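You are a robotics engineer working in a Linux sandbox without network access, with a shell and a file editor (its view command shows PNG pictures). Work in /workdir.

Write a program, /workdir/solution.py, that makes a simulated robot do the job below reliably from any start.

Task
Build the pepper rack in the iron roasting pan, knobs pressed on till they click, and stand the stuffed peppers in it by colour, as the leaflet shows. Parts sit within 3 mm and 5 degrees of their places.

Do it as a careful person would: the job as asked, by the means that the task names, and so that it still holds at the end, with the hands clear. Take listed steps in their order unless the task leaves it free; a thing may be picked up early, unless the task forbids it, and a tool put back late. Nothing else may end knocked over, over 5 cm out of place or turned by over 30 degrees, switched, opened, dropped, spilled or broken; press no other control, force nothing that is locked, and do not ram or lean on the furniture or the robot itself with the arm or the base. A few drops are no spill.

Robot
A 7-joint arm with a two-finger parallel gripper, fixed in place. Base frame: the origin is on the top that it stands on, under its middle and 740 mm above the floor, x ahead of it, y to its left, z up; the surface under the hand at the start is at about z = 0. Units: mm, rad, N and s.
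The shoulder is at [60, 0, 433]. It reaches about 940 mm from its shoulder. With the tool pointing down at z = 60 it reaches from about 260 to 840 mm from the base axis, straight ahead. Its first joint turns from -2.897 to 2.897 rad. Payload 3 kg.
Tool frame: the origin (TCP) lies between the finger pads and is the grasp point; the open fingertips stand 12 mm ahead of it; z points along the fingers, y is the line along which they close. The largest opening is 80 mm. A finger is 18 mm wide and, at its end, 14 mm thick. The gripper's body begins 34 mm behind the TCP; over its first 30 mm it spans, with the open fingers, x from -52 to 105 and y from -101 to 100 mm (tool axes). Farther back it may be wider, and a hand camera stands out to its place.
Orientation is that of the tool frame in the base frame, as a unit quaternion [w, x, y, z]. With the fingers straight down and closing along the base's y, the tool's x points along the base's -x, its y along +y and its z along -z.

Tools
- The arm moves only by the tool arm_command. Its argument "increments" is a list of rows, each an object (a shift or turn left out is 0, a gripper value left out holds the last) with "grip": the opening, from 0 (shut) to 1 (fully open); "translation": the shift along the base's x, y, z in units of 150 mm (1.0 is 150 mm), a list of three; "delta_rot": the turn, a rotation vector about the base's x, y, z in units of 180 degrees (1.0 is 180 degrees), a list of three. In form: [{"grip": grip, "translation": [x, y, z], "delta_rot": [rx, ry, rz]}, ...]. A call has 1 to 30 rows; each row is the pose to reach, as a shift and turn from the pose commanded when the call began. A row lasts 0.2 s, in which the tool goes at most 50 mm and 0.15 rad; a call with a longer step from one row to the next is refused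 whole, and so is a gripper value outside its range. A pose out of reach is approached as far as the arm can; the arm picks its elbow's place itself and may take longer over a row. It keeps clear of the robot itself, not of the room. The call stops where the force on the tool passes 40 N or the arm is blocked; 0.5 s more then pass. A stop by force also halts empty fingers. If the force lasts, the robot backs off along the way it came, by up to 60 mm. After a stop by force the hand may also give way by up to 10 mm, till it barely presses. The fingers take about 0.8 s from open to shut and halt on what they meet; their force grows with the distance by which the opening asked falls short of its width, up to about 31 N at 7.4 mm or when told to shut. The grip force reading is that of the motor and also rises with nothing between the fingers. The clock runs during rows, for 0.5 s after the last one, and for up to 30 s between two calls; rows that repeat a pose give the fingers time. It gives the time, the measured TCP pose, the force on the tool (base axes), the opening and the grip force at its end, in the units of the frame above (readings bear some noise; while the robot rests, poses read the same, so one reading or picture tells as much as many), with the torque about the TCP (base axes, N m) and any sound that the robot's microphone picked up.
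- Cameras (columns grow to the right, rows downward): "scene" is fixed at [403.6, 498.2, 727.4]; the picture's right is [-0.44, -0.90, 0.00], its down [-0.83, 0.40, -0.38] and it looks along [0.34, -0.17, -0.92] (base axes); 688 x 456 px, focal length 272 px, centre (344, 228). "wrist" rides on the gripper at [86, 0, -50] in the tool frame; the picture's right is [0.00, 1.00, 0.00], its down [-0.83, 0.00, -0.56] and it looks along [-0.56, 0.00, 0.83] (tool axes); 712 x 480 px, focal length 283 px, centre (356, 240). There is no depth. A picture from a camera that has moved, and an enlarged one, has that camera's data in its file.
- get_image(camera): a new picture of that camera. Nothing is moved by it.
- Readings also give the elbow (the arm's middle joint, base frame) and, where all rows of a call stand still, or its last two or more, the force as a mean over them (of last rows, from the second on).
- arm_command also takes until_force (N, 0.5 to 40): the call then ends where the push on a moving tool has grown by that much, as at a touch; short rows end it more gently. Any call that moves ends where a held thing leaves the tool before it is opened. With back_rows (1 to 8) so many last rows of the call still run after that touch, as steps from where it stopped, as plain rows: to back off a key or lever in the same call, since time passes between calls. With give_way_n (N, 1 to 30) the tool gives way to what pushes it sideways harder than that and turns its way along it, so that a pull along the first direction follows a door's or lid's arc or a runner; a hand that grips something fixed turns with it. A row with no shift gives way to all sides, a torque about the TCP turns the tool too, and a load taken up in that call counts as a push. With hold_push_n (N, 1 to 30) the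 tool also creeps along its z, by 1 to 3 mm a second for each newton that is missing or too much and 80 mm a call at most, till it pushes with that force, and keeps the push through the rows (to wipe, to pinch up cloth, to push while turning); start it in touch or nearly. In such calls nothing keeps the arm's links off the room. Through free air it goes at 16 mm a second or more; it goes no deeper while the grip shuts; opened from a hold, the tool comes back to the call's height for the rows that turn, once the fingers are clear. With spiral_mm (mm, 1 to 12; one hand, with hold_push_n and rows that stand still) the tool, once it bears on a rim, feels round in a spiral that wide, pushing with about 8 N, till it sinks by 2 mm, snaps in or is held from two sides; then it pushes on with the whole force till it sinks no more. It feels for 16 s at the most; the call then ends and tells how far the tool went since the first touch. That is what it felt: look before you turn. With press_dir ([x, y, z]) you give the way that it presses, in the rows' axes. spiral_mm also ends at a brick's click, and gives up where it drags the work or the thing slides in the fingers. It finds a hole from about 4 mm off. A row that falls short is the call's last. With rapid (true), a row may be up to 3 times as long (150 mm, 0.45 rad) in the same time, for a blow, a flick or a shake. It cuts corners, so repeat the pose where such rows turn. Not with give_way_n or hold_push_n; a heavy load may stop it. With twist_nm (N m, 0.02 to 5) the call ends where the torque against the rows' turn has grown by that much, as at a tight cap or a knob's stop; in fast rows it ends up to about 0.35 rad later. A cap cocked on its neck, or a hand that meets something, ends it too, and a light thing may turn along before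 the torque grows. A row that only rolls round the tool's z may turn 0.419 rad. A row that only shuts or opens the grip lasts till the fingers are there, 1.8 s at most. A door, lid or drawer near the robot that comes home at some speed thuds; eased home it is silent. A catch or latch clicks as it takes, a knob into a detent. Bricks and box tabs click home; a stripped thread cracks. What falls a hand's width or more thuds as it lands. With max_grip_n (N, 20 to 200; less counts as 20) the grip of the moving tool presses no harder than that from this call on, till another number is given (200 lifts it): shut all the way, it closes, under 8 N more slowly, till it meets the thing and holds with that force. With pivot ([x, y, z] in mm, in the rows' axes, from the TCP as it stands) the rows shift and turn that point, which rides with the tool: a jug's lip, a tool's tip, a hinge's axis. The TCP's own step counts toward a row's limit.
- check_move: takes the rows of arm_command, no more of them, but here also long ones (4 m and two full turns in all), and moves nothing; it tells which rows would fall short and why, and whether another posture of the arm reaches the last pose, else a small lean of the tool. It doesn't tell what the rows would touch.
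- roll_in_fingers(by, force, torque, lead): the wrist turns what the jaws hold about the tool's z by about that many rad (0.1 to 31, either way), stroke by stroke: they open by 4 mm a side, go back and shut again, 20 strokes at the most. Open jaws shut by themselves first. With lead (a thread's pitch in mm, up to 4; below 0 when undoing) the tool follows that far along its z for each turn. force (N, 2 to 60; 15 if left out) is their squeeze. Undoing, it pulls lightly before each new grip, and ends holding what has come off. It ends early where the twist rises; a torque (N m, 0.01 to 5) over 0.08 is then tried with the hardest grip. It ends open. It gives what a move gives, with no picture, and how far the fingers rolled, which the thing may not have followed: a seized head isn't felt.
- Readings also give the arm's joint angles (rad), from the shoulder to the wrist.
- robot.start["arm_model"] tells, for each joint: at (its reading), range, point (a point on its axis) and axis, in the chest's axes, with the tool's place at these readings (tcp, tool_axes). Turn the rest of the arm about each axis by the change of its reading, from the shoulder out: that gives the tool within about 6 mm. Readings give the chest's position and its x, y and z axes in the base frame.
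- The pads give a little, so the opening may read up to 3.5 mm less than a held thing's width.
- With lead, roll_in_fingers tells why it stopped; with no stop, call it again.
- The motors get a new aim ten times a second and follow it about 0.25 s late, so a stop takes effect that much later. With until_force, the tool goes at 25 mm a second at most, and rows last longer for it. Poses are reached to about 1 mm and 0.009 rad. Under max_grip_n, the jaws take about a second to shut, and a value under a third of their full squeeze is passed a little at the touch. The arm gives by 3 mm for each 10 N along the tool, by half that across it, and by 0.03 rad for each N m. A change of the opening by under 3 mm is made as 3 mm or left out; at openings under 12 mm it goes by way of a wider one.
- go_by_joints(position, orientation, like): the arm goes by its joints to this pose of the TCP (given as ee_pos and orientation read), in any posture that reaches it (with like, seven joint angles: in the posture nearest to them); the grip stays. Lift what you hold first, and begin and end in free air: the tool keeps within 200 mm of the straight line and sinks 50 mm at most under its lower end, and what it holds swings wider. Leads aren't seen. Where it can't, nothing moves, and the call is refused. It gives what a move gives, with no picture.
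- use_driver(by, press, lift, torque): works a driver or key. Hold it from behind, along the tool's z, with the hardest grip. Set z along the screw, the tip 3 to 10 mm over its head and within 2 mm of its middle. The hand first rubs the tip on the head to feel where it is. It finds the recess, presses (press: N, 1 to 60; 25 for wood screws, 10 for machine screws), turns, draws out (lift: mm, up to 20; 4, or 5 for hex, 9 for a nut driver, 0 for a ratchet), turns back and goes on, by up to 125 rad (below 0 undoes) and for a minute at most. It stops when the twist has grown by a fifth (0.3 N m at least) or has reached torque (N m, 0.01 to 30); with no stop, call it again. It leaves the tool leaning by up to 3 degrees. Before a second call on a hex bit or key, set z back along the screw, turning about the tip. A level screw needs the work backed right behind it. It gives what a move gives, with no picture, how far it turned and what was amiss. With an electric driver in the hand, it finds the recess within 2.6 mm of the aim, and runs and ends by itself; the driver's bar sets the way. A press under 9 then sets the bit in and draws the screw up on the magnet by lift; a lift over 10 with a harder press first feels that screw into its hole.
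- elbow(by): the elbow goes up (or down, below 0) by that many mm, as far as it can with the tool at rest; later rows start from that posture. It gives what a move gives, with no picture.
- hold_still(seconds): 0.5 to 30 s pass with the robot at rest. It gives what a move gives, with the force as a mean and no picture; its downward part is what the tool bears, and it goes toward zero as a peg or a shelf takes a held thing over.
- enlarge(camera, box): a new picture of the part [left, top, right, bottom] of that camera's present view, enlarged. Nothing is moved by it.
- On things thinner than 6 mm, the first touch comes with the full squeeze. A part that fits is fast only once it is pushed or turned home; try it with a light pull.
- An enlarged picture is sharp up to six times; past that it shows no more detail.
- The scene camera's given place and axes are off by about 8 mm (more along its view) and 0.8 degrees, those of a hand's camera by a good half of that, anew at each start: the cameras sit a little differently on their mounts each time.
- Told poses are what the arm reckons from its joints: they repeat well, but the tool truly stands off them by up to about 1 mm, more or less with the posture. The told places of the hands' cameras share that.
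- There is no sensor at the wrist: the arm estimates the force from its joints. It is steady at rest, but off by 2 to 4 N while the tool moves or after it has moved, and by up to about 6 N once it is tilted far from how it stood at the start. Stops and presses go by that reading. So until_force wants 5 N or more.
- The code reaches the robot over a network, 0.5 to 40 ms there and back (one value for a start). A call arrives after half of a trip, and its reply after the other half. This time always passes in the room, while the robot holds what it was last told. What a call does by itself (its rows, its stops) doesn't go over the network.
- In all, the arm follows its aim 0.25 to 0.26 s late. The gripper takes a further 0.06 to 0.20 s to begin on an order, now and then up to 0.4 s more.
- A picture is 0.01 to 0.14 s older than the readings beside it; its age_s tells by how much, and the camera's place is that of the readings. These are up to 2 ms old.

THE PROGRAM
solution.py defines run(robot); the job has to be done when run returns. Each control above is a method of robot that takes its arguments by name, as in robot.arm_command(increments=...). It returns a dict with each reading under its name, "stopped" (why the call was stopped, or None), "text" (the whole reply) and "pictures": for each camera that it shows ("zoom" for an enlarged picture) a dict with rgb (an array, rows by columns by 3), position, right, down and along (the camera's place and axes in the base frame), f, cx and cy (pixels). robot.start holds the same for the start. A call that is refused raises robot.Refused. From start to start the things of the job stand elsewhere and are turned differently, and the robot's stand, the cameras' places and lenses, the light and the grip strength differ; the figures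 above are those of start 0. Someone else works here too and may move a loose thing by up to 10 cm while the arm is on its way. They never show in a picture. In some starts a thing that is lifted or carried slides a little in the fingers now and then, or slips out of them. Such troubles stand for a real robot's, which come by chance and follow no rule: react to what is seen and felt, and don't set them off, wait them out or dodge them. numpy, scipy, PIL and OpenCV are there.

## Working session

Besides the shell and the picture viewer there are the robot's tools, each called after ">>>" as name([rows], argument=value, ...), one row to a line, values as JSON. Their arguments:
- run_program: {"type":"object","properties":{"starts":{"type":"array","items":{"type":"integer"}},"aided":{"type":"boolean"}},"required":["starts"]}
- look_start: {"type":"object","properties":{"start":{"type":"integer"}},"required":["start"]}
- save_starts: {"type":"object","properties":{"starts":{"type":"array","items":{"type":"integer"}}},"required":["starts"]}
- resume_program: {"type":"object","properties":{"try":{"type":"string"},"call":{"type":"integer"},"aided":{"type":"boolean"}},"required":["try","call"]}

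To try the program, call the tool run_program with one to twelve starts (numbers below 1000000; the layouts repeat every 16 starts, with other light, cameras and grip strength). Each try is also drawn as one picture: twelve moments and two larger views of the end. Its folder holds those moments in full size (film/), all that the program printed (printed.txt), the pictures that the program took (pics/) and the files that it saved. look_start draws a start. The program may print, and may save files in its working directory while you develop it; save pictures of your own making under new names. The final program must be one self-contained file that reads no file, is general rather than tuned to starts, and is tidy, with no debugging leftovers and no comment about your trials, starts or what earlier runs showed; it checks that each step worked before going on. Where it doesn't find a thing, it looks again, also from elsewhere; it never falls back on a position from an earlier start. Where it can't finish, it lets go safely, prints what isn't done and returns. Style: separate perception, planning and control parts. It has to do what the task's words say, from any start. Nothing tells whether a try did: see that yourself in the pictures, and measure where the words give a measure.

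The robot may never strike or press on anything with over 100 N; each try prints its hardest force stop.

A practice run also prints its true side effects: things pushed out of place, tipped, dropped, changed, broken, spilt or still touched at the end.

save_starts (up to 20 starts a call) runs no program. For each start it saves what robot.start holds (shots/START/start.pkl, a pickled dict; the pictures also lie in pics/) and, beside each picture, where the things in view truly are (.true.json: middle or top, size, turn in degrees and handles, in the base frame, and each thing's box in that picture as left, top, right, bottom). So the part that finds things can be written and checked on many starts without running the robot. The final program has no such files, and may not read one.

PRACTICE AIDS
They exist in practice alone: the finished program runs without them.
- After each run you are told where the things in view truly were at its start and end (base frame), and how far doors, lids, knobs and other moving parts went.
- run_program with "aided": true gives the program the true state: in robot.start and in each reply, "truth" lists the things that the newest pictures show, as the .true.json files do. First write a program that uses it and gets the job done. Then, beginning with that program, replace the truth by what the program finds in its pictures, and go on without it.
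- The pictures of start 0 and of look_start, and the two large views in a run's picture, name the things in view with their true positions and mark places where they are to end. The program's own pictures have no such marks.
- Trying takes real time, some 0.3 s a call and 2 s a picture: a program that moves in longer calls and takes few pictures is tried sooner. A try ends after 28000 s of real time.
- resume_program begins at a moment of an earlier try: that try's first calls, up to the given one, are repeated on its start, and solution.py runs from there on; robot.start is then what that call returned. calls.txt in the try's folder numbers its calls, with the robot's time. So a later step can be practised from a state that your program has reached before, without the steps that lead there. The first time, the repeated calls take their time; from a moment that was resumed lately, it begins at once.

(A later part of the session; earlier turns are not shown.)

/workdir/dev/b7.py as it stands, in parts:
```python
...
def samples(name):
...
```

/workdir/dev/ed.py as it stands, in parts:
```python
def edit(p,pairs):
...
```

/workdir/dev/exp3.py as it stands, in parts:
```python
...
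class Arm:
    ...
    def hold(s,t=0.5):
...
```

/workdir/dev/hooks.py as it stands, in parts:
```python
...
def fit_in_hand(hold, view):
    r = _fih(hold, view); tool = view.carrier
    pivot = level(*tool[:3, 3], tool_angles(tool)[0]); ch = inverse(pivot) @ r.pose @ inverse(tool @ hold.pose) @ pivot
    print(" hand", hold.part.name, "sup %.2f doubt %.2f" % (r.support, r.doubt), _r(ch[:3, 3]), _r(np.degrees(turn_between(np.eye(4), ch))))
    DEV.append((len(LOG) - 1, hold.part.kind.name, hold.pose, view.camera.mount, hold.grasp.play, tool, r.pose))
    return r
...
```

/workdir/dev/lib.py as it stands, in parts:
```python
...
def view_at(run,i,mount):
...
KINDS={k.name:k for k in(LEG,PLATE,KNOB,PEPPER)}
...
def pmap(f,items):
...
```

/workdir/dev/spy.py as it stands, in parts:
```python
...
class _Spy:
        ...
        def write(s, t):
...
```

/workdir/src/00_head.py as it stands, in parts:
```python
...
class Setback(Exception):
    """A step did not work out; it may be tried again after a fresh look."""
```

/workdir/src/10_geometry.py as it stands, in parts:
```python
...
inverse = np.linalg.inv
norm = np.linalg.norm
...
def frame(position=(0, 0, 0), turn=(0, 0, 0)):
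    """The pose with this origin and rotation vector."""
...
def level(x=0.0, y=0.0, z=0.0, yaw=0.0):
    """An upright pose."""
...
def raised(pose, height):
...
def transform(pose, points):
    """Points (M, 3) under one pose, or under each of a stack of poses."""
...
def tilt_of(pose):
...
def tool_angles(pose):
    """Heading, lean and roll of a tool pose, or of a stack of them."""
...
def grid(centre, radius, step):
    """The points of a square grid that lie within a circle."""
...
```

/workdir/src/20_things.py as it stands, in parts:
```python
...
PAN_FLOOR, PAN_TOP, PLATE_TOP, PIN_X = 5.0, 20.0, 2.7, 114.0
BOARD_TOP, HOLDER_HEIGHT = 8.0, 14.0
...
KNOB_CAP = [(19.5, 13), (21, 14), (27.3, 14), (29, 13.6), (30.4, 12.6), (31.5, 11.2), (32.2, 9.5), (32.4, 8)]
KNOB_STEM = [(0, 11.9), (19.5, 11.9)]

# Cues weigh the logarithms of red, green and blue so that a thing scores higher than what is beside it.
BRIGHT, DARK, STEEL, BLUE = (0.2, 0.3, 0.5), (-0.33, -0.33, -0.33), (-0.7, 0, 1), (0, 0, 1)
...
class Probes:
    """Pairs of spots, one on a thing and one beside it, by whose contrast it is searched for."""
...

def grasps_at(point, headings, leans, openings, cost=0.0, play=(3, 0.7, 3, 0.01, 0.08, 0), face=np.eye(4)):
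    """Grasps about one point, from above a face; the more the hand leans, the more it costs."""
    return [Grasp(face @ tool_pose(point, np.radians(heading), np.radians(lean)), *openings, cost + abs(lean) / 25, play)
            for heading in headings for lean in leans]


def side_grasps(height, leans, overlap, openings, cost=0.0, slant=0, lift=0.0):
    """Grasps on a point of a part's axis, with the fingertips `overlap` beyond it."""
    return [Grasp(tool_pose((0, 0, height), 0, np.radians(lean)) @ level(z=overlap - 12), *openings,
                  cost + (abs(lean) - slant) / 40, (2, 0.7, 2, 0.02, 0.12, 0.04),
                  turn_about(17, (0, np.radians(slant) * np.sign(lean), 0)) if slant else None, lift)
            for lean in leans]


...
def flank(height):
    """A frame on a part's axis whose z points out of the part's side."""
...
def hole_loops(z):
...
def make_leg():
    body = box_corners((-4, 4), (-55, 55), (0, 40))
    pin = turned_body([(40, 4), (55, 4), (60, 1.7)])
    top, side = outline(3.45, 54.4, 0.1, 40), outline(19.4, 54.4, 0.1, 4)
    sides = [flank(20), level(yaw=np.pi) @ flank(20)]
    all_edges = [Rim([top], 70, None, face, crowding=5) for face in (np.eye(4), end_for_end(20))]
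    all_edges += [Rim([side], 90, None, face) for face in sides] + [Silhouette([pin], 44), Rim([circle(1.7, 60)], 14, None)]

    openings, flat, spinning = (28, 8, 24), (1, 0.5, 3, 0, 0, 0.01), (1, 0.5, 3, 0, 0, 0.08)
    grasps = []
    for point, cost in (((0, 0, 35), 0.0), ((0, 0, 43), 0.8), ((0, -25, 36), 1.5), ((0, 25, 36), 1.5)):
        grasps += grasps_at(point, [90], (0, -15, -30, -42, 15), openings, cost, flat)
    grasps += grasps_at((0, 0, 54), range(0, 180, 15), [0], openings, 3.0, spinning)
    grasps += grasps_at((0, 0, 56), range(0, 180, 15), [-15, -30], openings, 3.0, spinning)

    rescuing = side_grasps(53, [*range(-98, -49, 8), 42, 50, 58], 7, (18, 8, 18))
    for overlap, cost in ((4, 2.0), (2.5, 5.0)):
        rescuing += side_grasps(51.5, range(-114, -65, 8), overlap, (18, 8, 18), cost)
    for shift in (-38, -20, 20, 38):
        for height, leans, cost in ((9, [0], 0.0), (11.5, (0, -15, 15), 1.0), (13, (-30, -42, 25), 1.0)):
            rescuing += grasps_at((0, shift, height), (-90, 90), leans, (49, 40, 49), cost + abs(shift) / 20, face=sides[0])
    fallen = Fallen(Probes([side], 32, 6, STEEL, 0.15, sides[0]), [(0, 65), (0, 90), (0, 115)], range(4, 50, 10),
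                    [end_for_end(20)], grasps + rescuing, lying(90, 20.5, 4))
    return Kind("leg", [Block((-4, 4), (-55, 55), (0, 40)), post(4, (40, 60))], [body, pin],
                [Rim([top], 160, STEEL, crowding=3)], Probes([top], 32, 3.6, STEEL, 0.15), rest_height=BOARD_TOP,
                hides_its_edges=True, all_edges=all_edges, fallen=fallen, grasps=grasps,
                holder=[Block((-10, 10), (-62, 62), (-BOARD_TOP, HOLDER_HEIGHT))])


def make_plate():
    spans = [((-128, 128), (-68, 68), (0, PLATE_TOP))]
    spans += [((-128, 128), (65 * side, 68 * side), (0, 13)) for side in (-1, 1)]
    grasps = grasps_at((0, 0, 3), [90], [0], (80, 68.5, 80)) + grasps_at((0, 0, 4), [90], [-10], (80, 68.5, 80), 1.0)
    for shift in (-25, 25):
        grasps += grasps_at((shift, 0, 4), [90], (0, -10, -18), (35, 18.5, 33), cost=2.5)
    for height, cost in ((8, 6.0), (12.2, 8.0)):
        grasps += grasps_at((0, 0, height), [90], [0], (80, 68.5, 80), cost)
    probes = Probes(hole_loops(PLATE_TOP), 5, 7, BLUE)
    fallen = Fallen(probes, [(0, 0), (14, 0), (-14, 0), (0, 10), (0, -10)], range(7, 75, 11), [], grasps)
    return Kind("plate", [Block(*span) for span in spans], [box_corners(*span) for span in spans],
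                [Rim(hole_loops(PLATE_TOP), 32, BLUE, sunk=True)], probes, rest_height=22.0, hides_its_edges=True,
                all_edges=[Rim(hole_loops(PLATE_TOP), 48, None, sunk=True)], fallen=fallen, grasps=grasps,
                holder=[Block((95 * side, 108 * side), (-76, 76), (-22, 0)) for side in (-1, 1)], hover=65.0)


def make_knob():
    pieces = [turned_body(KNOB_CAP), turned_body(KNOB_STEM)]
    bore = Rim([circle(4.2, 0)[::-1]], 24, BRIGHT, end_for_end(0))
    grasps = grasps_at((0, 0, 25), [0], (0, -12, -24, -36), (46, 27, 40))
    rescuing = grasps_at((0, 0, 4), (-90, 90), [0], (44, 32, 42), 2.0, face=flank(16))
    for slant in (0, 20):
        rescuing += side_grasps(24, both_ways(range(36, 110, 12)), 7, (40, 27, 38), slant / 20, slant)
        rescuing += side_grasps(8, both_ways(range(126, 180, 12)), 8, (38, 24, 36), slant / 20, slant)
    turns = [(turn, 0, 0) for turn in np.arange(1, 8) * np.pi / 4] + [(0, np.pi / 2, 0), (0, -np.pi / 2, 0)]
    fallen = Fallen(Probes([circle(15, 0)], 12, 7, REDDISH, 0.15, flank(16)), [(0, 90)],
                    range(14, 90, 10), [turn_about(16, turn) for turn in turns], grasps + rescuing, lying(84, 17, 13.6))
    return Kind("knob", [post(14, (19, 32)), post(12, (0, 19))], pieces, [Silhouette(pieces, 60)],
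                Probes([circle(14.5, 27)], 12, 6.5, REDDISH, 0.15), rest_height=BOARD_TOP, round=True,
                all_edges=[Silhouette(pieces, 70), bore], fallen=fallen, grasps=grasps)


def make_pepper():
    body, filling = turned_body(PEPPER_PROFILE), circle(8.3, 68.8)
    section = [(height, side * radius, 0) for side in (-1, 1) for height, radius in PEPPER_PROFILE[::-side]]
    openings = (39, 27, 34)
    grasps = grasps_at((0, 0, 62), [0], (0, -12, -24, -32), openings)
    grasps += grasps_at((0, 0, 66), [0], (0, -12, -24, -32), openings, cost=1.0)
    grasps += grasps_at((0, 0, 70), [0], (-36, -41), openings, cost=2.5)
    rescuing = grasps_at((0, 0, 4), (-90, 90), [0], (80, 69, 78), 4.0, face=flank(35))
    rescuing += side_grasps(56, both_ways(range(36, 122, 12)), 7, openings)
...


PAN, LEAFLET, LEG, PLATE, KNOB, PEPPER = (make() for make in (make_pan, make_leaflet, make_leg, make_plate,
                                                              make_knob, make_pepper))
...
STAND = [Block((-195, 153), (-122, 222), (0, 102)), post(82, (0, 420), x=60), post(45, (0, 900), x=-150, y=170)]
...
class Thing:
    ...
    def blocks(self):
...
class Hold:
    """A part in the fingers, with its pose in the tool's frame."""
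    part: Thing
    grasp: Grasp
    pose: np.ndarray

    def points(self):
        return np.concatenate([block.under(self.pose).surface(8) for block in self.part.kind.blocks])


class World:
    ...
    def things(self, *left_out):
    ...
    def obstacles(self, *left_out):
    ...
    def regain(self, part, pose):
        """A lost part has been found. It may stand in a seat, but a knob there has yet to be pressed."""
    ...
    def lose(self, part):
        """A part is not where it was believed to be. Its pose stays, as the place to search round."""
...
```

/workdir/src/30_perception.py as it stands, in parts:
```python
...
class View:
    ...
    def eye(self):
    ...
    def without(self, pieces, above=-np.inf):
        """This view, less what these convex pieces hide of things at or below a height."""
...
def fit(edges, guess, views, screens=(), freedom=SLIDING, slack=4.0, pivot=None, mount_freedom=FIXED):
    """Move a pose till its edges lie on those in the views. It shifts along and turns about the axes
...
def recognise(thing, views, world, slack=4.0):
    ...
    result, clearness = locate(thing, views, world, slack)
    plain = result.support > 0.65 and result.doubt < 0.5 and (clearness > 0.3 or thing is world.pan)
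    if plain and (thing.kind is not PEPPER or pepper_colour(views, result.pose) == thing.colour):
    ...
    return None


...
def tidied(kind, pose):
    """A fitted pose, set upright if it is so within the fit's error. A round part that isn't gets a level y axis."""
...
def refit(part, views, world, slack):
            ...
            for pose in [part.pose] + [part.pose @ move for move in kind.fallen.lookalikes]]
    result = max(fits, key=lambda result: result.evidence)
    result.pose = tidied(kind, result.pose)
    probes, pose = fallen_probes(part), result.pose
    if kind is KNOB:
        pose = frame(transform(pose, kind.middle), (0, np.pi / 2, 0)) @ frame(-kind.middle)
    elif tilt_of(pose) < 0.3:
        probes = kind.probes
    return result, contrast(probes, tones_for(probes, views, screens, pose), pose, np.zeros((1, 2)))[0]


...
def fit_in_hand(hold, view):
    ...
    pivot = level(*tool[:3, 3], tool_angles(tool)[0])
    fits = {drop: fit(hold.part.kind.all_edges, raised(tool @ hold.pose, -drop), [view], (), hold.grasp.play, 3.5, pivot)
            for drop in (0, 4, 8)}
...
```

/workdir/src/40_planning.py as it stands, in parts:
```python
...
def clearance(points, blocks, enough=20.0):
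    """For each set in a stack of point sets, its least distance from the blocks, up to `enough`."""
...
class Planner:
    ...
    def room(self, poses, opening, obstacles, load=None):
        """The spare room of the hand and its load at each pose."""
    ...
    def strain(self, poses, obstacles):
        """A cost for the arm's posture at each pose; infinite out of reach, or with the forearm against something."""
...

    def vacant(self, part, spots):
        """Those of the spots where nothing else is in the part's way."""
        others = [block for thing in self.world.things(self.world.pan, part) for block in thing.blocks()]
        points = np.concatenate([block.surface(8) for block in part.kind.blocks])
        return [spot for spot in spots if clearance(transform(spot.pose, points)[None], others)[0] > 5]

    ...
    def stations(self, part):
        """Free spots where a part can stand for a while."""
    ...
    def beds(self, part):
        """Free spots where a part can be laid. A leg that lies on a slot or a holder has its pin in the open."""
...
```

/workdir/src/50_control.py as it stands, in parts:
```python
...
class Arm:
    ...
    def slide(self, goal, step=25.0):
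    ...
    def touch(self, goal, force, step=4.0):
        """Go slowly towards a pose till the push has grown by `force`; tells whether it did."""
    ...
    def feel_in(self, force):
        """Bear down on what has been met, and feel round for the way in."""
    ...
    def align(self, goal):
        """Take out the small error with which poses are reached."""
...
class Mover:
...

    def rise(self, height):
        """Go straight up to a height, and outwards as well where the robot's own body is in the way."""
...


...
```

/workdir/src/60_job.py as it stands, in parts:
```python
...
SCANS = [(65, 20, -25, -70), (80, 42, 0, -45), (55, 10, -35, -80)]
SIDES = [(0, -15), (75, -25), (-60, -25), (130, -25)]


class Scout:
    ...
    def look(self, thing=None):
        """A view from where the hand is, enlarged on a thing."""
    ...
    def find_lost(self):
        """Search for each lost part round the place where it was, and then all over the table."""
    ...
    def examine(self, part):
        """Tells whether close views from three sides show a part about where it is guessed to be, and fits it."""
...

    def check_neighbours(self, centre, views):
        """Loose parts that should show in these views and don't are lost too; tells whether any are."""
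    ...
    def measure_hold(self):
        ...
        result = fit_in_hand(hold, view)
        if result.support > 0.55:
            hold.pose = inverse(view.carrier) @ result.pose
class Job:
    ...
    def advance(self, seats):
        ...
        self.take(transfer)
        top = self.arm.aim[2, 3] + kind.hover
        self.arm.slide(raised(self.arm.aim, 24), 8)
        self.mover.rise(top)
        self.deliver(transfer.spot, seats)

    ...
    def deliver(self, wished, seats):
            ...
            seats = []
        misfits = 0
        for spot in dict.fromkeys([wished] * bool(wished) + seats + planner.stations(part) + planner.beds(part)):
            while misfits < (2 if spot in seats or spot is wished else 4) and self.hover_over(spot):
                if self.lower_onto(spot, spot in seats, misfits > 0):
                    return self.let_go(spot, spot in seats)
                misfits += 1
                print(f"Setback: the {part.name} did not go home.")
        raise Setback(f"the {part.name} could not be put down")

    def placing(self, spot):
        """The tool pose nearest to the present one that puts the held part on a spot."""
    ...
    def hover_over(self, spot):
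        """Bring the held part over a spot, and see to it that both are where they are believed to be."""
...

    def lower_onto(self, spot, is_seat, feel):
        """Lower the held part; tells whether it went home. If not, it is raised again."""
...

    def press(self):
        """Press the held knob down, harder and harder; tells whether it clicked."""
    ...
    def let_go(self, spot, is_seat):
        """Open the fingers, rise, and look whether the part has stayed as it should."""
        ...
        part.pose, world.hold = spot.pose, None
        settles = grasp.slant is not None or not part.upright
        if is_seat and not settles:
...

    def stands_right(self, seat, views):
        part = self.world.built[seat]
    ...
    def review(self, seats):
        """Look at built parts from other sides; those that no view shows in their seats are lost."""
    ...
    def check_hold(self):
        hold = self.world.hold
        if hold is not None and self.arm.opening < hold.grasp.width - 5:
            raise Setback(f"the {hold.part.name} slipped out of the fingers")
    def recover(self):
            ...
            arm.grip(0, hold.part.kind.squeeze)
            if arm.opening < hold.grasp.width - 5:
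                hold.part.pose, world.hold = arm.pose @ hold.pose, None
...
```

```bash
cd /workdir && cat > dev/b12.py <<'EOF'
exec(open('/workdir/dev/b7.py').read().split("if __name__")[0])
name=sys.argv[1]; K=KINDS[name]
S=[s for s in samples(name) if s[0][:3]>='017' and s[0]!='018_start2']
if name=='pepper': S=S[::2]
def one(a):
    play,slack,drops=a; rng=np.random.default_rng(0); res={}
    for run,i,h,m in S:
        v=view_at(run,i,m); tool=v.carrier; true=tool@h
        piv=level(*tool[:3,3],tool_angles(tool)[0])
        for k in range(2):
            guess=raised(true,k*rng.uniform(3,9))
            fits={dz:fit(K.all_edges,raised(guess,-dz),[v.without([])],(),play,slack,piv) for dz in drops}
            for rule,key in (('sup',lambda d:fits[d].support-0.01*d),('ev',lambda d:fits[d].evidence*(1-0.012*d))):
                r=fits[max(fits,key=key)]
                e=(r.pose-true)[:3,3]
                res.setdefault((rule,k),[]).append((norm(e[:2]),abs(e[2]),r.support))
    return f'{play} {slack} '+'\n'+'\n'.join(f'    {k} xy '+str(np.percentile(np.array(x)[:,0],[50,90,100]).round(1))+' z '+str(np.percentile(np.array(x)[:,1],[50,90,100]).round(1))+' sup '+str(np.percentile(np.array(x)[:,2],[0,10,50]).round(2)) for k,x in sorted(res.items()))
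if __name__=='__main__':
    print(len(S)); pmap(one,eval(sys.argv[2]))
EOF
OMP_NUM_THREADS=1 python dev/b12.py pepper "[((3,.7,3,.01,.08,0),3.5,(0,4,8)),((.3,.3,2,.002,.01,0),2.5,(0,4,8)),((.15,.15,1,0,0,0),2,(0,3,6,9)),((0,0,1,0,0,0),2,(0,3,6,9))]"; OMP_NUM_THREADS=1 python dev/b12.py knob "[((3,.7,3,.01,.08,0),3.5,(0,4,8)),((.3,.3,2,.002,.01,0),2.5,(0,4,8)),((.15,.15,1,0,0,0),2,(0,3,6,9)),((0,0,1,0,0,0),2,(0,3,6,9))]"
```

```text
45
(3, 0.7, 3, 0.01, 0.08, 0) 3.5 
    ('ev', 0) xy [0.6 1.  1.6] z [0.6 2.8 6.4] sup [0.54 0.59 0.69]
    ('ev', 1) xy [0.6 1.  1.2] z [0.5 1.5 2.7] sup [0.54 0.58 0.68]
    ('sup', 0) xy [0.6 1.  1.6] z [ 0.6  3.1 11.1] sup [0.54 0.59 0.69]
    ('sup', 1) xy [0.6 2.1 8.8] z [ 0.5  3.1 10.8] sup [0.52 0.58 0.68]
(0.3, 0.3, 2, 0.002, 0.01, 0) 2.5 
    ('ev', 0) xy [0.5 1.  1.2] z [0.6 1.5 6.8] sup [0.56 0.59 0.7 ]
    ('ev', 1) xy [0.5 1.  1.7] z [0.6 2.4 5.6] sup [0.55 0.58 0.7 ]
    ('sup', 0) xy [0.5 1.  1.2] z [0.6 1.5 6.8] sup [0.55 0.59 0.7 ]
    ('sup', 1) xy [0.7 4.3 6.6] z [ 0.8  7.9 10.6] sup [0.55 0.59 0.7 ]
(0.15, 0.15, 1, 0, 0, 0) 2 
    ('ev', 0) xy [0.5 0.9 2. ] z [0.5 1.6 2.9] sup [0.54 0.57 0.69]
    ('ev', 1) xy [0.6 0.9 1.7] z [0.5 1.5 3.1] sup [0.51 0.56 0.68]
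    ('sup', 0) xy [0.6 1.1 2. ] z [ 0.6  1.9 10.7] sup [0.54 0.59 0.69]
    ('sup', 1) xy [0.6 1.3 2.8] z [ 0.5  2.6 11.5] sup [0.5  0.55 0.68]
(0, 0, 1, 0, 0, 0) 2 
    ('ev', 0) xy [0. 0. 0.] z [0.3 0.9 1.3] sup [0.36 0.44 0.6 ]
    ('ev', 1) xy [0. 0. 0.] z [0.4 0.9 1.3] sup [0.34 0.42 0.6 ]
    ('sup', 0) xy [0. 0. 0.] z [0.4 1.1 6.3] sup [0.38 0.45 0.6 ]
    ('sup', 1) xy [0. 0. 0.] z [0.4 1.3 7.4] sup [0.39 0.42 0.6 ]
18
(3, 0.7, 3, 0.01, 0.08, 0) 3.5 
    ('ev', 0) xy [0.7 1.6 5.8] z [0.9 1.5 2.1] sup [0.91 0.93 0.98]
    ('ev', 1) xy [0.7 1.6 5.2] z [0.8 1.4 1.7] sup [0.91 0.93 0.98]
    ('sup', 0) xy [0.7 1.6 5.8] z [0.9 1.5 2.1] sup [0.91 0.93 0.98]
    ('sup', 1) xy [0.7 1.6 5.2] z [0.8 1.4 1.7] sup [0.91 0.93 0.98]
(0.3, 0.3, 2, 0.002, 0.01, 0) 2.5 
    ('ev', 0) xy [0.7 1.6 5.5] z [0.8 1.2 1.5] sup [0.91 0.91 0.97]
    ('ev', 1) xy [0.7 1.6 5.7] z [0.8 1.3 1.4] sup [0.91 0.91 0.97]
    ('sup', 0) xy [0.7 1.6 5.5] z [0.8 1.2 1.5] sup [0.91 0.91 0.97]
    ('sup', 1) xy [0.7 1.6 5.7] z [0.8 1.3 1.4] sup [0.91 0.91 0.97]
(0.15, 0.15, 1, 0, 0, 0) 2 
    ('ev', 0) xy [0.6 1.  1.2] z [0.8 1.1 1.4] sup [0.64 0.88 0.97]
    ('ev', 1) xy [0.6 1.  1.2] z [0.8 1.1 1.4] sup [0.61 0.88 0.97]
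    ('sup', 0) xy [0.6 1.  1.2] z [0.8 1.1 1.4] sup [0.64 0.88 0.97]
    ('sup', 1) xy [0.6 1.  1.2] z [0.8 1.1 1.4] sup [0.61 0.88 0.97]
(0, 0, 1, 0, 0, 0) 2 
    ('ev', 0) xy [0. 0. 0.] z [0.3 0.8 0.9] sup [0.43 0.54 0.92]
    ('ev', 1) xy [0. 0. 0.] z [0.3 0.8 0.9] sup [0.44 0.54 0.92]
    ('sup', 0) xy [0. 0. 0.] z [0.4 1.7 4.4] sup [0.55 0.57 0.92]
    ('sup', 1) xy [0. 0. 0.] z [0.3 0.8 0.9] sup [0.44 0.54 0.92]
```

```bash
cd /workdir && OMP_NUM_THREADS=1 python dev/b12.py leg "[((1,.5,3,0,0,.01),3.5,(0,4,8)),((.15,.15,1,0,0,.01),2,(0,3,6,9)),((.15,.15,1,0,0,.01),3,(0,3,6,9)),((0,0.15,1,0,0,.01),2.5,(0,3,6,9))]"; OMP_NUM_THREADS=1 python dev/b12.py plate "[((3,.7,3,.01,.08,0),3.5,(0,4,8)),((.3,.3,2,.002,.01,.01),2.5,(0,3,6,9))]"
```

```text
22
(1, 0.5, 3, 0, 0, 0.01) 3.5 
    ('ev', 0) xy [0.4 0.8 2.1] z [0.3 5.8 7.8] sup [0.67 0.69 0.79]
    ('ev', 1) xy [0.5 0.8 2.5] z [0.3 1.  7. ] sup [0.61 0.68 0.79]
    ('sup', 0) xy [0.4 0.6 1.4] z [0.3 3.2 6. ] sup [0.63 0.69 0.79]
    ('sup', 1) xy [0.5 1.  2.5] z [0.3 3.8 7. ] sup [0.61 0.66 0.79]
(0.15, 0.15, 1, 0, 0, 0.01) 2 
    ('ev', 0) xy [0.5 0.8 1.8] z [0.3 5.9 7.6] sup [0.67 0.71 0.8 ]
    ('ev', 1) xy [0.4 0.8 0.9] z [0.3 1.2 9.3] sup [0.6  0.7  0.79]
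    ('sup', 0) xy [0.5 0.6 1.5] z [0.3 3.7 7.3] sup [0.67 0.68 0.8 ]
    ('sup', 1) xy [0.4 0.8 2.7] z [0.3 6.9 9.3] sup [0.56 0.7  0.79]
(0.15, 0.15, 1, 0, 0, 0.01) 3 
    ('ev', 0) xy [0.4 0.6 2. ] z [0.3 3.7 6.9] sup [0.68 0.69 0.79]
    ('ev', 1) xy [0.4 0.8 2.5] z [0.3 2.4 7. ] sup [0.63 0.68 0.8 ]
    ('sup', 0) xy [0.5 0.8 2. ] z [0.3 4.  6.9] sup [0.65 0.69 0.79]
    ('sup', 1) xy [0.5 1.2 2.5] z [0.3 3.9 7. ] sup [0.63 0.68 0.8 ]
(0, 0.15, 1, 0, 0, 0.01) 2.5 
    ('ev', 0) xy [0.2 0.5 0.6] z [0.4 1.6 6.8] sup [0.62 0.66 0.75]
    ('ev', 1) xy [0.2 0.5 0.6] z [0.3 1.7 6.3] sup [0.58 0.66 0.74]
    ('sup', 0) xy [0.2 0.5 0.6] z [0.4 1.6 6.8] sup [0.62 0.66 0.74]
    ('sup', 1) xy [0.2 0.6 0.6] z [0.3 1.7 6. ] sup [0.49 0.66 0.74]
9
(3, 0.7, 3, 0.01, 0.08, 0) 3.5 
    ('ev', 0) xy [0.8 1.2 1.2] z [0.3 0.6 0.6] sup [0.78 0.82 0.86]
    ('ev', 1) xy [0.8 1.2 1.2] z [0.4 0.6 0.6] sup [0.79 0.82 0.86]
    ('sup', 0) xy [0.8 1.2 1.2] z [0.3 0.6 0.6] sup [0.78 0.82 0.86]
    ('sup', 1) xy [0.8 1.2 1.2] z [0.4 0.6 0.6] sup [0.79 0.82 0.86]
(0.3, 0.3, 2, 0.002, 0.01, 0.01) 2.5 
    ('ev', 0) xy [0.9 1.2 1.2] z [0.4 0.6 0.6] sup [0.79 0.84 0.88]
    ('ev', 1) xy [0.9 1.2 1.2] z [0.4 0.6 0.6] sup [0.8  0.85 0.89]
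    ('sup', 0) xy [0.9 1.2 1.2] z [0.4 0.6 0.6] sup [0.79 0.84 0.88]
    ('sup', 1) xy [0.9 1.2 1.2] z [0.4 0.6 0.6] sup [0.8  0.85 0.89]
```

```bash
cd /workdir && cp -r src src_v3 && cat > /tmp/e1.py <<'EOF'
exec(open('dev/ed.py').read())
edit('src/20_things.py',[
("def grasps_at(point, headings, leans, openings, cost=0.0, play=(3, 0.7, 3, 0.01, 0.08, 0), face=np.eye(4)):",
 "def grasps_at(point, headings, leans, openings, cost=0.0, play=(0.15, 0.15, 1, 0, 0, 0), face=np.eye(4)):"),
("(2, 0.7, 2, 0.02, 0.12, 0.04),\n","LOOSE_PLAY,\n"),
("KNOB_STEM = [(0, 11.9), (19.5, 11.9)]\n","KNOB_STEM = [(0, 11.9), (19.5, 11.9)]\nLOOSE_PLAY = (2, 0.7, 2, 0.02, 0.12, 0.04)\n"),
("(1, 0.5, 3, 0, 0, 0.01), (1, 0.5, 3, 0, 0, 0.08)","(0, 0.15, 1, 0, 0, 0.01), (0, 0.15, 1, 0, 0, 0.08)"),
("(49, 40, 49), cost + abs(shift) / 20, face=sides[0])","(49, 40, 49), cost + abs(shift) / 20,\n                                  LOOSE_PLAY, sides[0])"),
(("    grasps = grasps_at((0, 0, 3), [90], [0], (80, 68.5, 80))","    probes = Probes(hole_loops(PLATE_TOP), 5"),
"""    wide, narrow, play = (80, 68.5, 80), (35, 18.5, 33), (0.5, 0.5, 2, 0.01, 0.02, 0.02)
    grasps = []
    for height, lean, cost in ((3, 0, 0.0), (4, -10, 1.0), (8, 0, 6.0), (12.2, 0, 8.0)):
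        grasps += grasps_at((0, 0, height), [90], [lean], wide, cost, play)
    for shift in (-25, 25):
        grasps += grasps_at((shift, 0, 4), [90], (0, -10, -18), narrow, 2.5, play)
"""),
("(44, 32, 42), 2.0, face=flank(16))","(44, 32, 42), 2.0, LOOSE_PLAY, flank(16))"),
("(80, 69, 78), 4.0, face=flank(35))","(80, 69, 78), 4.0, LOOSE_PLAY, flank(35))"),
(('''    """A part in the fingers, with its pose in the tool's frame."""''','    def points(self):'),
'''    """A part in the fingers, with its pose in the tool's frame as it was taken and as it is now."""
    part: Thing
    grasp: Grasp
    taken: np.ndarray

    def __post_init__(self):
        self.pose = self.taken

'''),
])
edit('src/30_perception.py',[
(("    fits = {drop: fit(hold.part.kind.all_edges",None),
'''    fits = {drop: fit(hold.part.kind.all_edges, raised(tool @ hold.taken, -drop), [view], (), hold.grasp.play, 2.5, pivot)
            for drop in (0, 3, 6, 9)}
    return fits[max(fits, key=lambda drop: fits[drop].evidence * (1 - 0.012 * drop))]


'''),
("(clearness > 0.3 or thing is world.pan)","(clearness > 0.3 or result.support > 0.9 or thing is world.pan)"),
("""    result = max(fits, key=lambda result: result.evidence)
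    result.pose = tidied(kind, result.pose)
""","""    result = max(fits, key=lambda result: result.evidence)
    if kind.round and tilt_of(result.pose) < 0.5:
        standing = level(*transform(result.pose, kind.middle)) @ frame(-kind.middle)
        upright = fit(kind.all_edges, standing, views, screens, (20, 20, 20, 0, 0, 0), 2.0)
        result = upright if upright.evidence > 0.9 * result.evidence else result
    result.pose = tidied(kind, result.pose)
"""),
])
edit('src/40_planning.py',[
("        others = [block for thing in self.world.things(self.world.pan, part) for block in thing.blocks()]\n",
 "        others = STAND + [block for thing in self.world.things(self.world.pan, part) for block in thing.blocks()]\n"),
("    def vacant(self, part, spots):",
'''    def sidestep(self, pose, opening, load):
        """The nearest pose at this height from which a load can rise past the robot's platform, which overhangs."""
        poses = np.array([level(*shift) @ pose for shift in sorted(grid((0, 0), 28, 4), key=norm)])
        free = clearance(transform(poses, load), STAND) > 2
        if not free[0]:
            free &= self.room(poses, opening, self.world.obstacles(), load) > 1
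            free[free] = np.isfinite(self.strain(poses[free], [])) if free.any() else []
        return poses[free.argmax()]

    def vacant(self, part, spots):'''),
])
edit('src/50_control.py',[
("    def rise(self, height):",
'''    def lift(self, height):
        """Draw the held part gently out of its holder, and take it up by this height."""
        arm = self.arm
        top = arm.aim[2, 3] + height
        arm.slide(raised(arm.aim, HOLDER_HEIGHT + 3), 8)
        aside = self.planner.sidestep(arm.aim, arm.opening, self.load)
        if not np.allclose(aside, arm.aim):
            arm.slide(aside, 8)
        self.rise(top)

    def rise(self, height):'''),
])
edit('src/60_job.py',[
("""        top = self.arm.aim[2, 3] + kind.hover
        self.arm.slide(raised(self.arm.aim, 24), 8)
        self.mover.rise(top)
""","""        self.mover.lift(kind.hover)
"""),
("        if result.support > 0.55:","        if result.support > 0.5:"),
("    def check_neighbours(self, centre, views):",
'''    def check_up(self, part):
        """See how a part that has just been let go has settled."""
        guess = copy.copy(part)
        self.world.lose(part)
        if self.examine(guess):
            self.world.regain(part, guess.pose)
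        else:
            self.find_lost()

    def check_neighbours(self, centre, views):'''),
(("        misfits = 0\n","    def placing(self, spot):"),
'''        misfits = 0
        for spot in dict.fromkeys([wished] * bool(wished) + seats + planner.stations(part) + planner.beds(part)):
            while (misfits < 2 or spot not in seats) and self.hover_over(spot):
                if self.lower_onto(spot, spot in seats, misfits):
                    return self.let_go(spot, spot in seats)
                misfits += 1
                print(f"Setback: the {part.name} did not go home.")
        raise Setback(f"the {part.name} could not be put down")

'''),
(("    def lower_onto(self","    def press(self):"),
'''    def lower_onto(self, spot, is_seat, misfits):
        """Lower the held part; tells whether it went home. If not, it is raised again. After some misfits,
        it is left on whatever it meets."""
        arm, kind, lifted = self.arm, spot.kind, self.world.hold.grasp.lift > 0
        place = self.placing(spot)
        near = raised(place, kind.lead)
        arm.slide(near)
        arm.align(near)
        arm.sounds.clear()
        touched = arm.touch(raised(arm.aim, -kind.lead - (0 if lifted else 10 + 5 * misfits)), kind.push, 3)
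        feel = misfits > 0 and is_seat and kind in (LEG, KNOB)
        if touched and feel and (arm.pose - place)[2, 3] > kind.home_gap:
            arm.feel_in(kind.push)
        home = misfits > 2 or (touched or lifted) and (arm.pose - place)[2, 3] < kind.home_gap
        if kind is KNOB and is_seat:
            home = touched and (home or feel) and self.press()
        self.check_hold()
        if not home:
            self.mover.rise(place[2, 3] + kind.hover)
        return home

'''),
(("        settles = grasp.slant","    def stands_right"),
'''        seated = is_seat and part.kind.round and grasp.slant is None
        if seated:
            world.built[spot] = part
        else:
            world.loose.append(part)
        top = arm.aim[2, 3] + part.kind.hover
        arm.slide(raised(arm.aim, 20), 10)
        self.mover.rise(top)
        if not seated:
            scout.check_up(part)
        elif not self.stands_right(spot, [scout.look(world.pan)]):
            self.review([spot])

'''),
("if hold is not None and self.arm.opening < hold.grasp.width - 5:","if hold is not None and self.arm.opening < EMPTY:"),
("            if arm.opening < hold.grasp.width - 5:","            if arm.opening < EMPTY:"),
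("SIDES = [(0, -15), (75, -25), (-60, -25), (130, -25)]\n","SIDES = [(0, -15), (75, -25), (-60, -25), (130, -25)]\nEMPTY = 3.0\n"),
])
s=open('dev/hooks.py').read().replace('inverse(tool @ hold.pose) @ pivot','inverse(tool @ hold.taken) @ pivot').replace('hold.part.kind.name, hold.pose,','hold.part.kind.name, hold.taken,'); open('dev/hooks.py','w').write(s)
EOF
python /tmp/e1.py && ./mk.sh dev/hooks.py dev/spy.py
```

```text
2010 solution.py
```

>>> run_program(starts=[2,18,4,6,9,13], aided=true)

```text
start 2: the program ran to its end; ended at 720 s after 620 calls; force stops 0; side effects: none; picture: runs/019_start2/film.png
truly, at the start (base frame, mm): iron roasting pan middle [396.0, 0.0, 10.0], turned -141.0 degrees; rack leg middle [217.0, -113.0, 38.0], turned -138.0 degrees; rack leg middle [165.0, -160.0, 38.0], turned -138.0 degrees; holed plate middle [239.0, -295.0, 29.0], turned -138.0 degrees; stuffed pepper middle [622.0, 296.0, 40.0], turned -135.0 degrees; stuffed pepper middle [622.0, 217.0, 40.0], turned -135.0 degrees; stuffed pepper middle [542.0, 138.0, 40.0], turned -135.0 degrees; stuffed pepper middle [622.0, 138.0, 40.0], turned -135.0 degrees; stuffed pepper middle [582.0, 257.0, 40.0], turned -135.0 degrees; stuffed pepper middle [503.0, 177.0, 40.0], turned -135.0 degrees; stuffed pepper middle [701.0, 217.0, 40.0], turned -135.0 degrees; stuffed pepper middle [582.0, 177.0, 40.0], turned -135.0 degrees; stuffed pepper middle [542.0, 217.0, 40.0], turned -135.0 degrees; stuffed pepper middle [661.0, 257.0, 40.0], turned -135.0 degrees; stuffed pepper middle [582.0, 98.0, 40.0], turned -135.0 degrees; wooden knob middle [105.0, -225.0, 24.0], turned -76.0 degrees
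truly, at the end (base frame, mm): iron roasting pan middle [396.0, 0.0, 10.0], turned -141.0 degrees; holed plate middle [397.0, -1.0, 52.0], turned -141.0 degrees; stuffed pepper middle [313.0, -15.0, 40.0], turned 143.0 degrees; stuffed pepper middle [484.0, 12.0, 40.0], turned 159.0 degrees; stuffed pepper middle [367.0, -81.0, 40.0], turned 159.0 degrees; stuffed pepper middle [427.0, 82.0, 40.0], turned -21.0 degrees; stuffed pepper middle [405.0, -51.0, 40.0], turned 167.0 degrees; stuffed pepper middle [445.0, -20.0, 40.0], turned 173.0 degrees; stuffed pepper middle [351.0, 18.0, 40.0], turned 159.0 degrees; stuffed pepper middle [391.0, 50.0, 40.0], turned -172.0 degrees; stuffed pepper middle [398.0, 0.0, 40.0], turned -142.0 degrees; stuffed pepper middle [437.0, 30.0, 40.0], turned -127.0 degrees; stuffed pepper middle [359.0, -31.0, 40.0], turned -141.0 degrees; wooden knob middle [308.0, -72.0, 64.0], turned -22.0 degrees; wooden knob middle [486.0, 71.0, 64.0], turned 35.0 degrees; rack leaflet middle [631.0, -196.0, 133.0], turned -135.0 degrees
cpu 85 calls 621 [129] Setback: the leg did not go home.|[619] The rack is built and the peppers stand in it.

start 18: the program ran to its end; ended at 752 s after 646 calls; force stops 0; side effects: none; picture: runs/019_start18/film.png
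truly, at the start (base frame, mm): iron roasting pan middle [396.0, 0.0, 10.0], turned -141.0 degrees; rack leg middle [217.0, -113.0, 38.0], turned -138.0 degrees; rack leg middle [165.0, -160.0, 38.0], turned -138.0 degrees; holed plate middle [239.0, -295.0, 29.0], turned -138.0 degrees; stuffed pepper middle [622.0, 296.0, 40.0], turned -135.0 degrees; stuffed pepper middle [622.0, 217.0, 40.0], turned -135.0 degrees; stuffed pepper middle [542.0, 138.0, 40.0], turned -135.0 degrees; stuffed pepper middle [622.0, 138.0, 40.0], turned -135.0 degrees; stuffed pepper middle [582.0, 257.0, 40.0], turned -135.0 degrees; stuffed pepper middle [503.0, 177.0, 40.0], turned -135.0 degrees; stuffed pepper middle [701.0, 217.0, 40.0], turned -135.0 degrees; stuffed pepper middle [582.0, 177.0, 40.0], turned -135.0 degrees; stuffed pepper middle [542.0, 217.0, 40.0], turned -135.0 degrees; stuffed pepper middle [661.0, 257.0, 40.0], turned -135.0 degrees; stuffed pepper middle [582.0, 98.0, 40.0], turned -135.0 degrees; wooden knob middle [105.0, -225.0, 24.0], turned -76.0 degrees
truly, at the end (base frame, mm): iron roasting pan middle [396.0, 0.0, 10.0], turned -141.0 degrees; holed plate middle [396.0, 0.0, 52.0], turned -141.0 degrees; stuffed pepper middle [311.0, -13.0, 40.0], turned 144.0 degrees; stuffed pepper middle [426.0, 81.0, 40.0], turned -21.0 degrees; stuffed pepper middle [481.0, 13.0, 40.0], turned -21.0 degrees; stuffed pepper middle [366.0, -82.0, 40.0], turned 165.0 degrees; stuffed pepper middle [444.0, -19.0, 40.0], turned 168.0 degrees; stuffed pepper middle [405.0, -51.0, 40.0], turned 174.0 degrees; stuffed pepper middle [350.0, 18.0, 40.0], turned 160.0 degrees; stuffed pepper middle [389.0, 49.0, 40.0], turned 169.0 degrees; stuffed pepper middle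 [398.0, 0.0, 40.0], turned -155.0 degrees; stuffed pepper middle [436.0, 32.0, 40.0], turned -126.0 degrees; stuffed pepper middle [359.0, -31.0, 40.0], turned -141.0 degrees; wooden knob middle [308.0, -71.0, 64.0], turned -23.0 degrees; wooden knob middle [485.0, 72.0, 64.0], turned -89.0 degrees; rack leaflet middle [631.0, -196.0, 133.0], turned -135.0 degrees
cpu 90 calls 647 [186] Setback: the leg is not where it was.|[645] The rack is built and the peppers stand in it.

start 4: the program ran to its end; ended at 554 s after 454 calls; force stops 0; side effects: none; picture: runs/019_start4/film.png
truly, at the start (base frame, mm): iron roasting pan middle [531.0, 133.0, 10.0], turned -140.0 degrees; rack leg middle [361.0, 28.0, 38.0], turned -135.0 degrees; rack leg middle [312.0, -22.0, 38.0], turned -135.0 degrees; holed plate middle [393.0, -153.0, 29.0], turned -135.0 degrees; stuffed pepper middle [763.0, 438.0, 40.0], turned -135.0 degrees; stuffed pepper middle [763.0, 358.0, 40.0], turned -135.0 degrees; stuffed pepper middle [684.0, 279.0, 40.0], turned -135.0 degrees; stuffed pepper middle [763.0, 279.0, 40.0], turned -135.0 degrees; stuffed pepper middle [723.0, 398.0, 40.0], turned -135.0 degrees; stuffed pepper middle [644.0, 319.0, 40.0], turned -135.0 degrees; stuffed pepper middle [842.0, 358.0, 40.0], turned -135.0 degrees; stuffed pepper middle [723.0, 319.0, 40.0], turned -135.0 degrees; stuffed pepper middle [684.0, 358.0, 40.0], turned -135.0 degrees; stuffed pepper middle [803.0, 398.0, 40.0], turned -135.0 degrees; stuffed pepper middle [723.0, 240.0, 40.0], turned -135.0 degrees; wooden knob middle [304.0, -76.0, 24.0], turned 85.0 degrees
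truly, at the end (base frame, mm): iron roasting pan middle [532.0, 133.0, 10.0], turned -140.0 degrees; holed plate middle [531.0, 133.0, 52.0], turned -140.0 degrees; stuffed pepper middle [618.0, 147.0, 40.0], turned 10.0 degrees; stuffed pepper middle [502.0, 52.0, 40.0], turned 145.0 degrees; stuffed pepper middle [561.0, 214.0, 40.0], turned 145.0 degrees; stuffed pepper middle [446.0, 118.0, 40.0], turned 160.0 degrees; stuffed pepper middle [579.0, 115.0, 40.0], turned 174.0 degrees; stuffed pepper middle [523.0, 183.0, 40.0], turned 175.0 degrees; stuffed pepper middle [484.0, 150.0, 40.0], turned -35.0 degrees; stuffed pepper middle [539.0, 83.0, 40.0], turned 174.0 degrees; stuffed pepper middle [569.0, 166.0, 40.0], turned -110.0 degrees; stuffed pepper middle [494.0, 101.0, 40.0], turned 54.0 degrees; stuffed pepper middle [532.0, 133.0, 40.0], turned -126.0 degrees; wooden knob middle [619.0, 206.0, 64.0], turned 34.0 degrees; wooden knob middle [444.0, 61.0, 64.0], turned 63.0 degrees; rack leaflet middle [789.0, -5.0, 133.0], turned -128.0 degrees
cpu 56 calls 455 [453] The rack is built and the peppers stand in it.

start 6: the program ran to its end; ended at 556 s after 461 calls; force stops 0; side effects: none; picture: runs/019_start6/film.png
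truly, at the start (base frame, mm): iron roasting pan middle [528.0, 138.0, 10.0], turned -128.0 degrees; rack leg middle [361.0, 28.0, 38.0], turned -135.0 degrees; rack leg middle [312.0, -22.0, 38.0], turned -135.0 degrees; holed plate middle [393.0, -153.0, 29.0], turned -135.0 degrees; stuffed pepper middle [763.0, 438.0, 40.0], turned -135.0 degrees; stuffed pepper middle [763.0, 358.0, 40.0], turned -135.0 degrees; stuffed pepper middle [684.0, 279.0, 40.0], turned -135.0 degrees; stuffed pepper middle [763.0, 279.0, 40.0], turned -135.0 degrees; stuffed pepper middle [723.0, 398.0, 40.0], turned -135.0 degrees; stuffed pepper middle [644.0, 319.0, 40.0], turned -135.0 degrees; stuffed pepper middle [842.0, 358.0, 40.0], turned -135.0 degrees; stuffed pepper middle [723.0, 319.0, 40.0], turned -135.0 degrees; stuffed pepper middle [684.0, 358.0, 40.0], turned -135.0 degrees; stuffed pepper middle [803.0, 398.0, 40.0], turned -135.0 degrees; stuffed pepper middle [723.0, 240.0, 40.0], turned -135.0 degrees; wooden knob middle [266.0, -115.0, 24.0], turned 17.0 degrees
truly, at the end (base frame, mm): iron roasting pan middle [528.0, 138.0, 10.0], turned -128.0 degrees; holed plate middle [527.0, 138.0, 52.0], turned -128.0 degrees; stuffed pepper middle [608.0, 169.0, 40.0], turned 22.0 degrees; stuffed pepper middle [446.0, 107.0, 40.0], turned -23.0 degrees; stuffed pepper middle [538.0, 224.0, 40.0], turned -23.0 degrees; stuffed pepper middle [515.0, 52.0, 40.0], turned 172.0 degrees; stuffed pepper middle [577.0, 130.0, 40.0], turned -173.0 degrees; stuffed pepper middle [546.0, 90.0, 40.0], turned 176.0 degrees; stuffed pepper middle [478.0, 144.0, 40.0], turned -23.0 degrees; stuffed pepper middle [508.0, 184.0, 40.0], turned 177.0 degrees; stuffed pepper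 middle [558.0, 177.0, 40.0], turned -113.0 degrees; stuffed pepper middle [525.0, 138.0, 40.0], turned 67.0 degrees; stuffed pepper middle [496.0, 98.0, 40.0], turned -128.0 degrees; wooden knob middle [457.0, 48.0, 64.0], turned 53.0 degrees; wooden knob middle [598.0, 228.0, 64.0], turned 96.0 degrees; rack leaflet middle [752.0, -94.0, 133.0], turned -135.0 degrees
cpu 56 calls 462 [460] The rack is built and the peppers stand in it.

start 9: the program ran to its end; ended at 539 s after 451 calls; force stops 0; side effects: none; picture: runs/019_start9/film.png
truly, at the start (base frame, mm): iron roasting pan middle [543.0, 134.0, 10.0], turned -141.0 degrees; rack leg middle [350.0, 44.0, 38.0], turned -135.0 degrees; rack leg middle [301.0, -6.0, 38.0], turned -135.0 degrees; holed plate middle [381.0, -137.0, 29.0], turned -135.0 degrees; stuffed pepper middle [763.0, 438.0, 40.0], turned -135.0 degrees; stuffed pepper middle [763.0, 358.0, 40.0], turned -135.0 degrees; stuffed pepper middle [684.0, 279.0, 40.0], turned -135.0 degrees; stuffed pepper middle [763.0, 279.0, 40.0], turned -135.0 degrees; stuffed pepper middle [723.0, 398.0, 40.0], turned -135.0 degrees; stuffed pepper middle [644.0, 319.0, 40.0], turned -135.0 degrees; stuffed pepper middle [842.0, 358.0, 40.0], turned -135.0 degrees; stuffed pepper middle [723.0, 319.0, 40.0], turned -135.0 degrees; stuffed pepper middle [684.0, 358.0, 40.0], turned -135.0 degrees; stuffed pepper middle [803.0, 398.0, 40.0], turned -135.0 degrees; stuffed pepper middle [723.0, 240.0, 40.0], turned -135.0 degrees; wooden knob middle [263.0, -76.0, 24.0], turned -24.0 degrees
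truly, at the end (base frame, mm): iron roasting pan middle [543.0, 134.0, 10.0], turned -141.0 degrees; holed plate middle [542.0, 134.0, 52.0], turned -141.0 degrees; stuffed pepper middle [628.0, 148.0, 40.0], turned 174.0 degrees; stuffed pepper middle [572.0, 215.0, 40.0], turned -110.0 degrees; stuffed pepper middle [456.0, 121.0, 40.0], turned -36.0 degrees; stuffed pepper middle [512.0, 52.0, 40.0], turned 159.0 degrees; stuffed pepper middle [590.0, 116.0, 40.0], turned 175.0 degrees; stuffed pepper middle [533.0, 183.0, 40.0], turned 175.0 degrees; stuffed pepper middle [495.0, 152.0, 40.0], turned 145.0 degrees; stuffed pepper middle [550.0, 85.0, 40.0], turned 175.0 degrees; stuffed pepper middle [581.0, 165.0, 40.0], turned -125.0 degrees; stuffed pepper middle [503.0, 102.0, 40.0], turned 55.0 degrees; stuffed pepper middle [542.0, 134.0, 40.0], turned -126.0 degrees; wooden knob middle [630.0, 207.0, 64.0], turned 1.0 degrees; wooden knob middle [454.0, 62.0, 64.0], turned -172.0 degrees; rack leaflet middle [799.0, 33.0, 133.0], turned -135.0 degrees
cpu 55 calls 452 [450] The rack is built and the peppers stand in it.

start 13: the program ran to its end; ended at 562 s after 459 calls; force stops 0; side effects: none; picture: runs/019_start13/film.png
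truly, at the start (base frame, mm): iron roasting pan middle [534.0, 135.0, 10.0], turned -131.0 degrees; rack leg middle [361.0, 28.0, 38.0], turned -135.0 degrees; rack leg middle [312.0, -22.0, 38.0], turned -135.0 degrees; holed plate middle [393.0, -153.0, 29.0], turned -135.0 degrees; stuffed pepper middle [763.0, 438.0, 40.0], turned -135.0 degrees; stuffed pepper middle [763.0, 358.0, 40.0], turned -135.0 degrees; stuffed pepper middle [684.0, 279.0, 40.0], turned -135.0 degrees; stuffed pepper middle [763.0, 279.0, 40.0], turned -135.0 degrees; stuffed pepper middle [723.0, 398.0, 40.0], turned -135.0 degrees; stuffed pepper middle [644.0, 319.0, 40.0], turned -135.0 degrees; stuffed pepper middle [842.0, 358.0, 40.0], turned -135.0 degrees; stuffed pepper middle [723.0, 319.0, 40.0], turned -135.0 degrees; stuffed pepper middle [684.0, 358.0, 40.0], turned -135.0 degrees; stuffed pepper middle [803.0, 398.0, 40.0], turned -135.0 degrees; stuffed pepper middle [723.0, 240.0, 40.0], turned -135.0 degrees; wooden knob middle [291.0, -68.0, 24.0], turned -179.0 degrees
truly, at the end (base frame, mm): iron roasting pan middle [534.0, 135.0, 10.0], turned -131.0 degrees; holed plate middle [533.0, 135.0, 52.0], turned -131.0 degrees; stuffed pepper middle [616.0, 162.0, 40.0], turned 4.0 degrees; stuffed pepper middle [549.0, 220.0, 40.0], turned -101.0 degrees; stuffed pepper middle [451.0, 108.0, 40.0], turned -26.0 degrees; stuffed pepper middle [517.0, 50.0, 40.0], turned 169.0 degrees; stuffed pepper middle [517.0, 183.0, 40.0], turned -176.0 degrees; stuffed pepper middle [583.0, 125.0, 40.0], turned 177.0 degrees; stuffed pepper middle [484.0, 144.0, 40.0], turned -26.0 degrees; stuffed pepper middle [550.0, 87.0, 40.0], turned -176.0 degrees; stuffed pepper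 middle [501.0, 98.0, 40.0], turned -116.0 degrees; stuffed pepper middle [535.0, 135.0, 40.0], turned 65.0 degrees; stuffed pepper middle [566.0, 174.0, 40.0], turned -116.0 degrees; wooden knob middle [608.0, 221.0, 64.0], turned 125.0 degrees; wooden knob middle [459.0, 48.0, 64.0], turned 136.0 degrees; rack leaflet middle [789.0, -20.0, 133.0], turned -130.0 degrees
cpu 57 calls 460 [458] The rack is built and the peppers stand in it.
```

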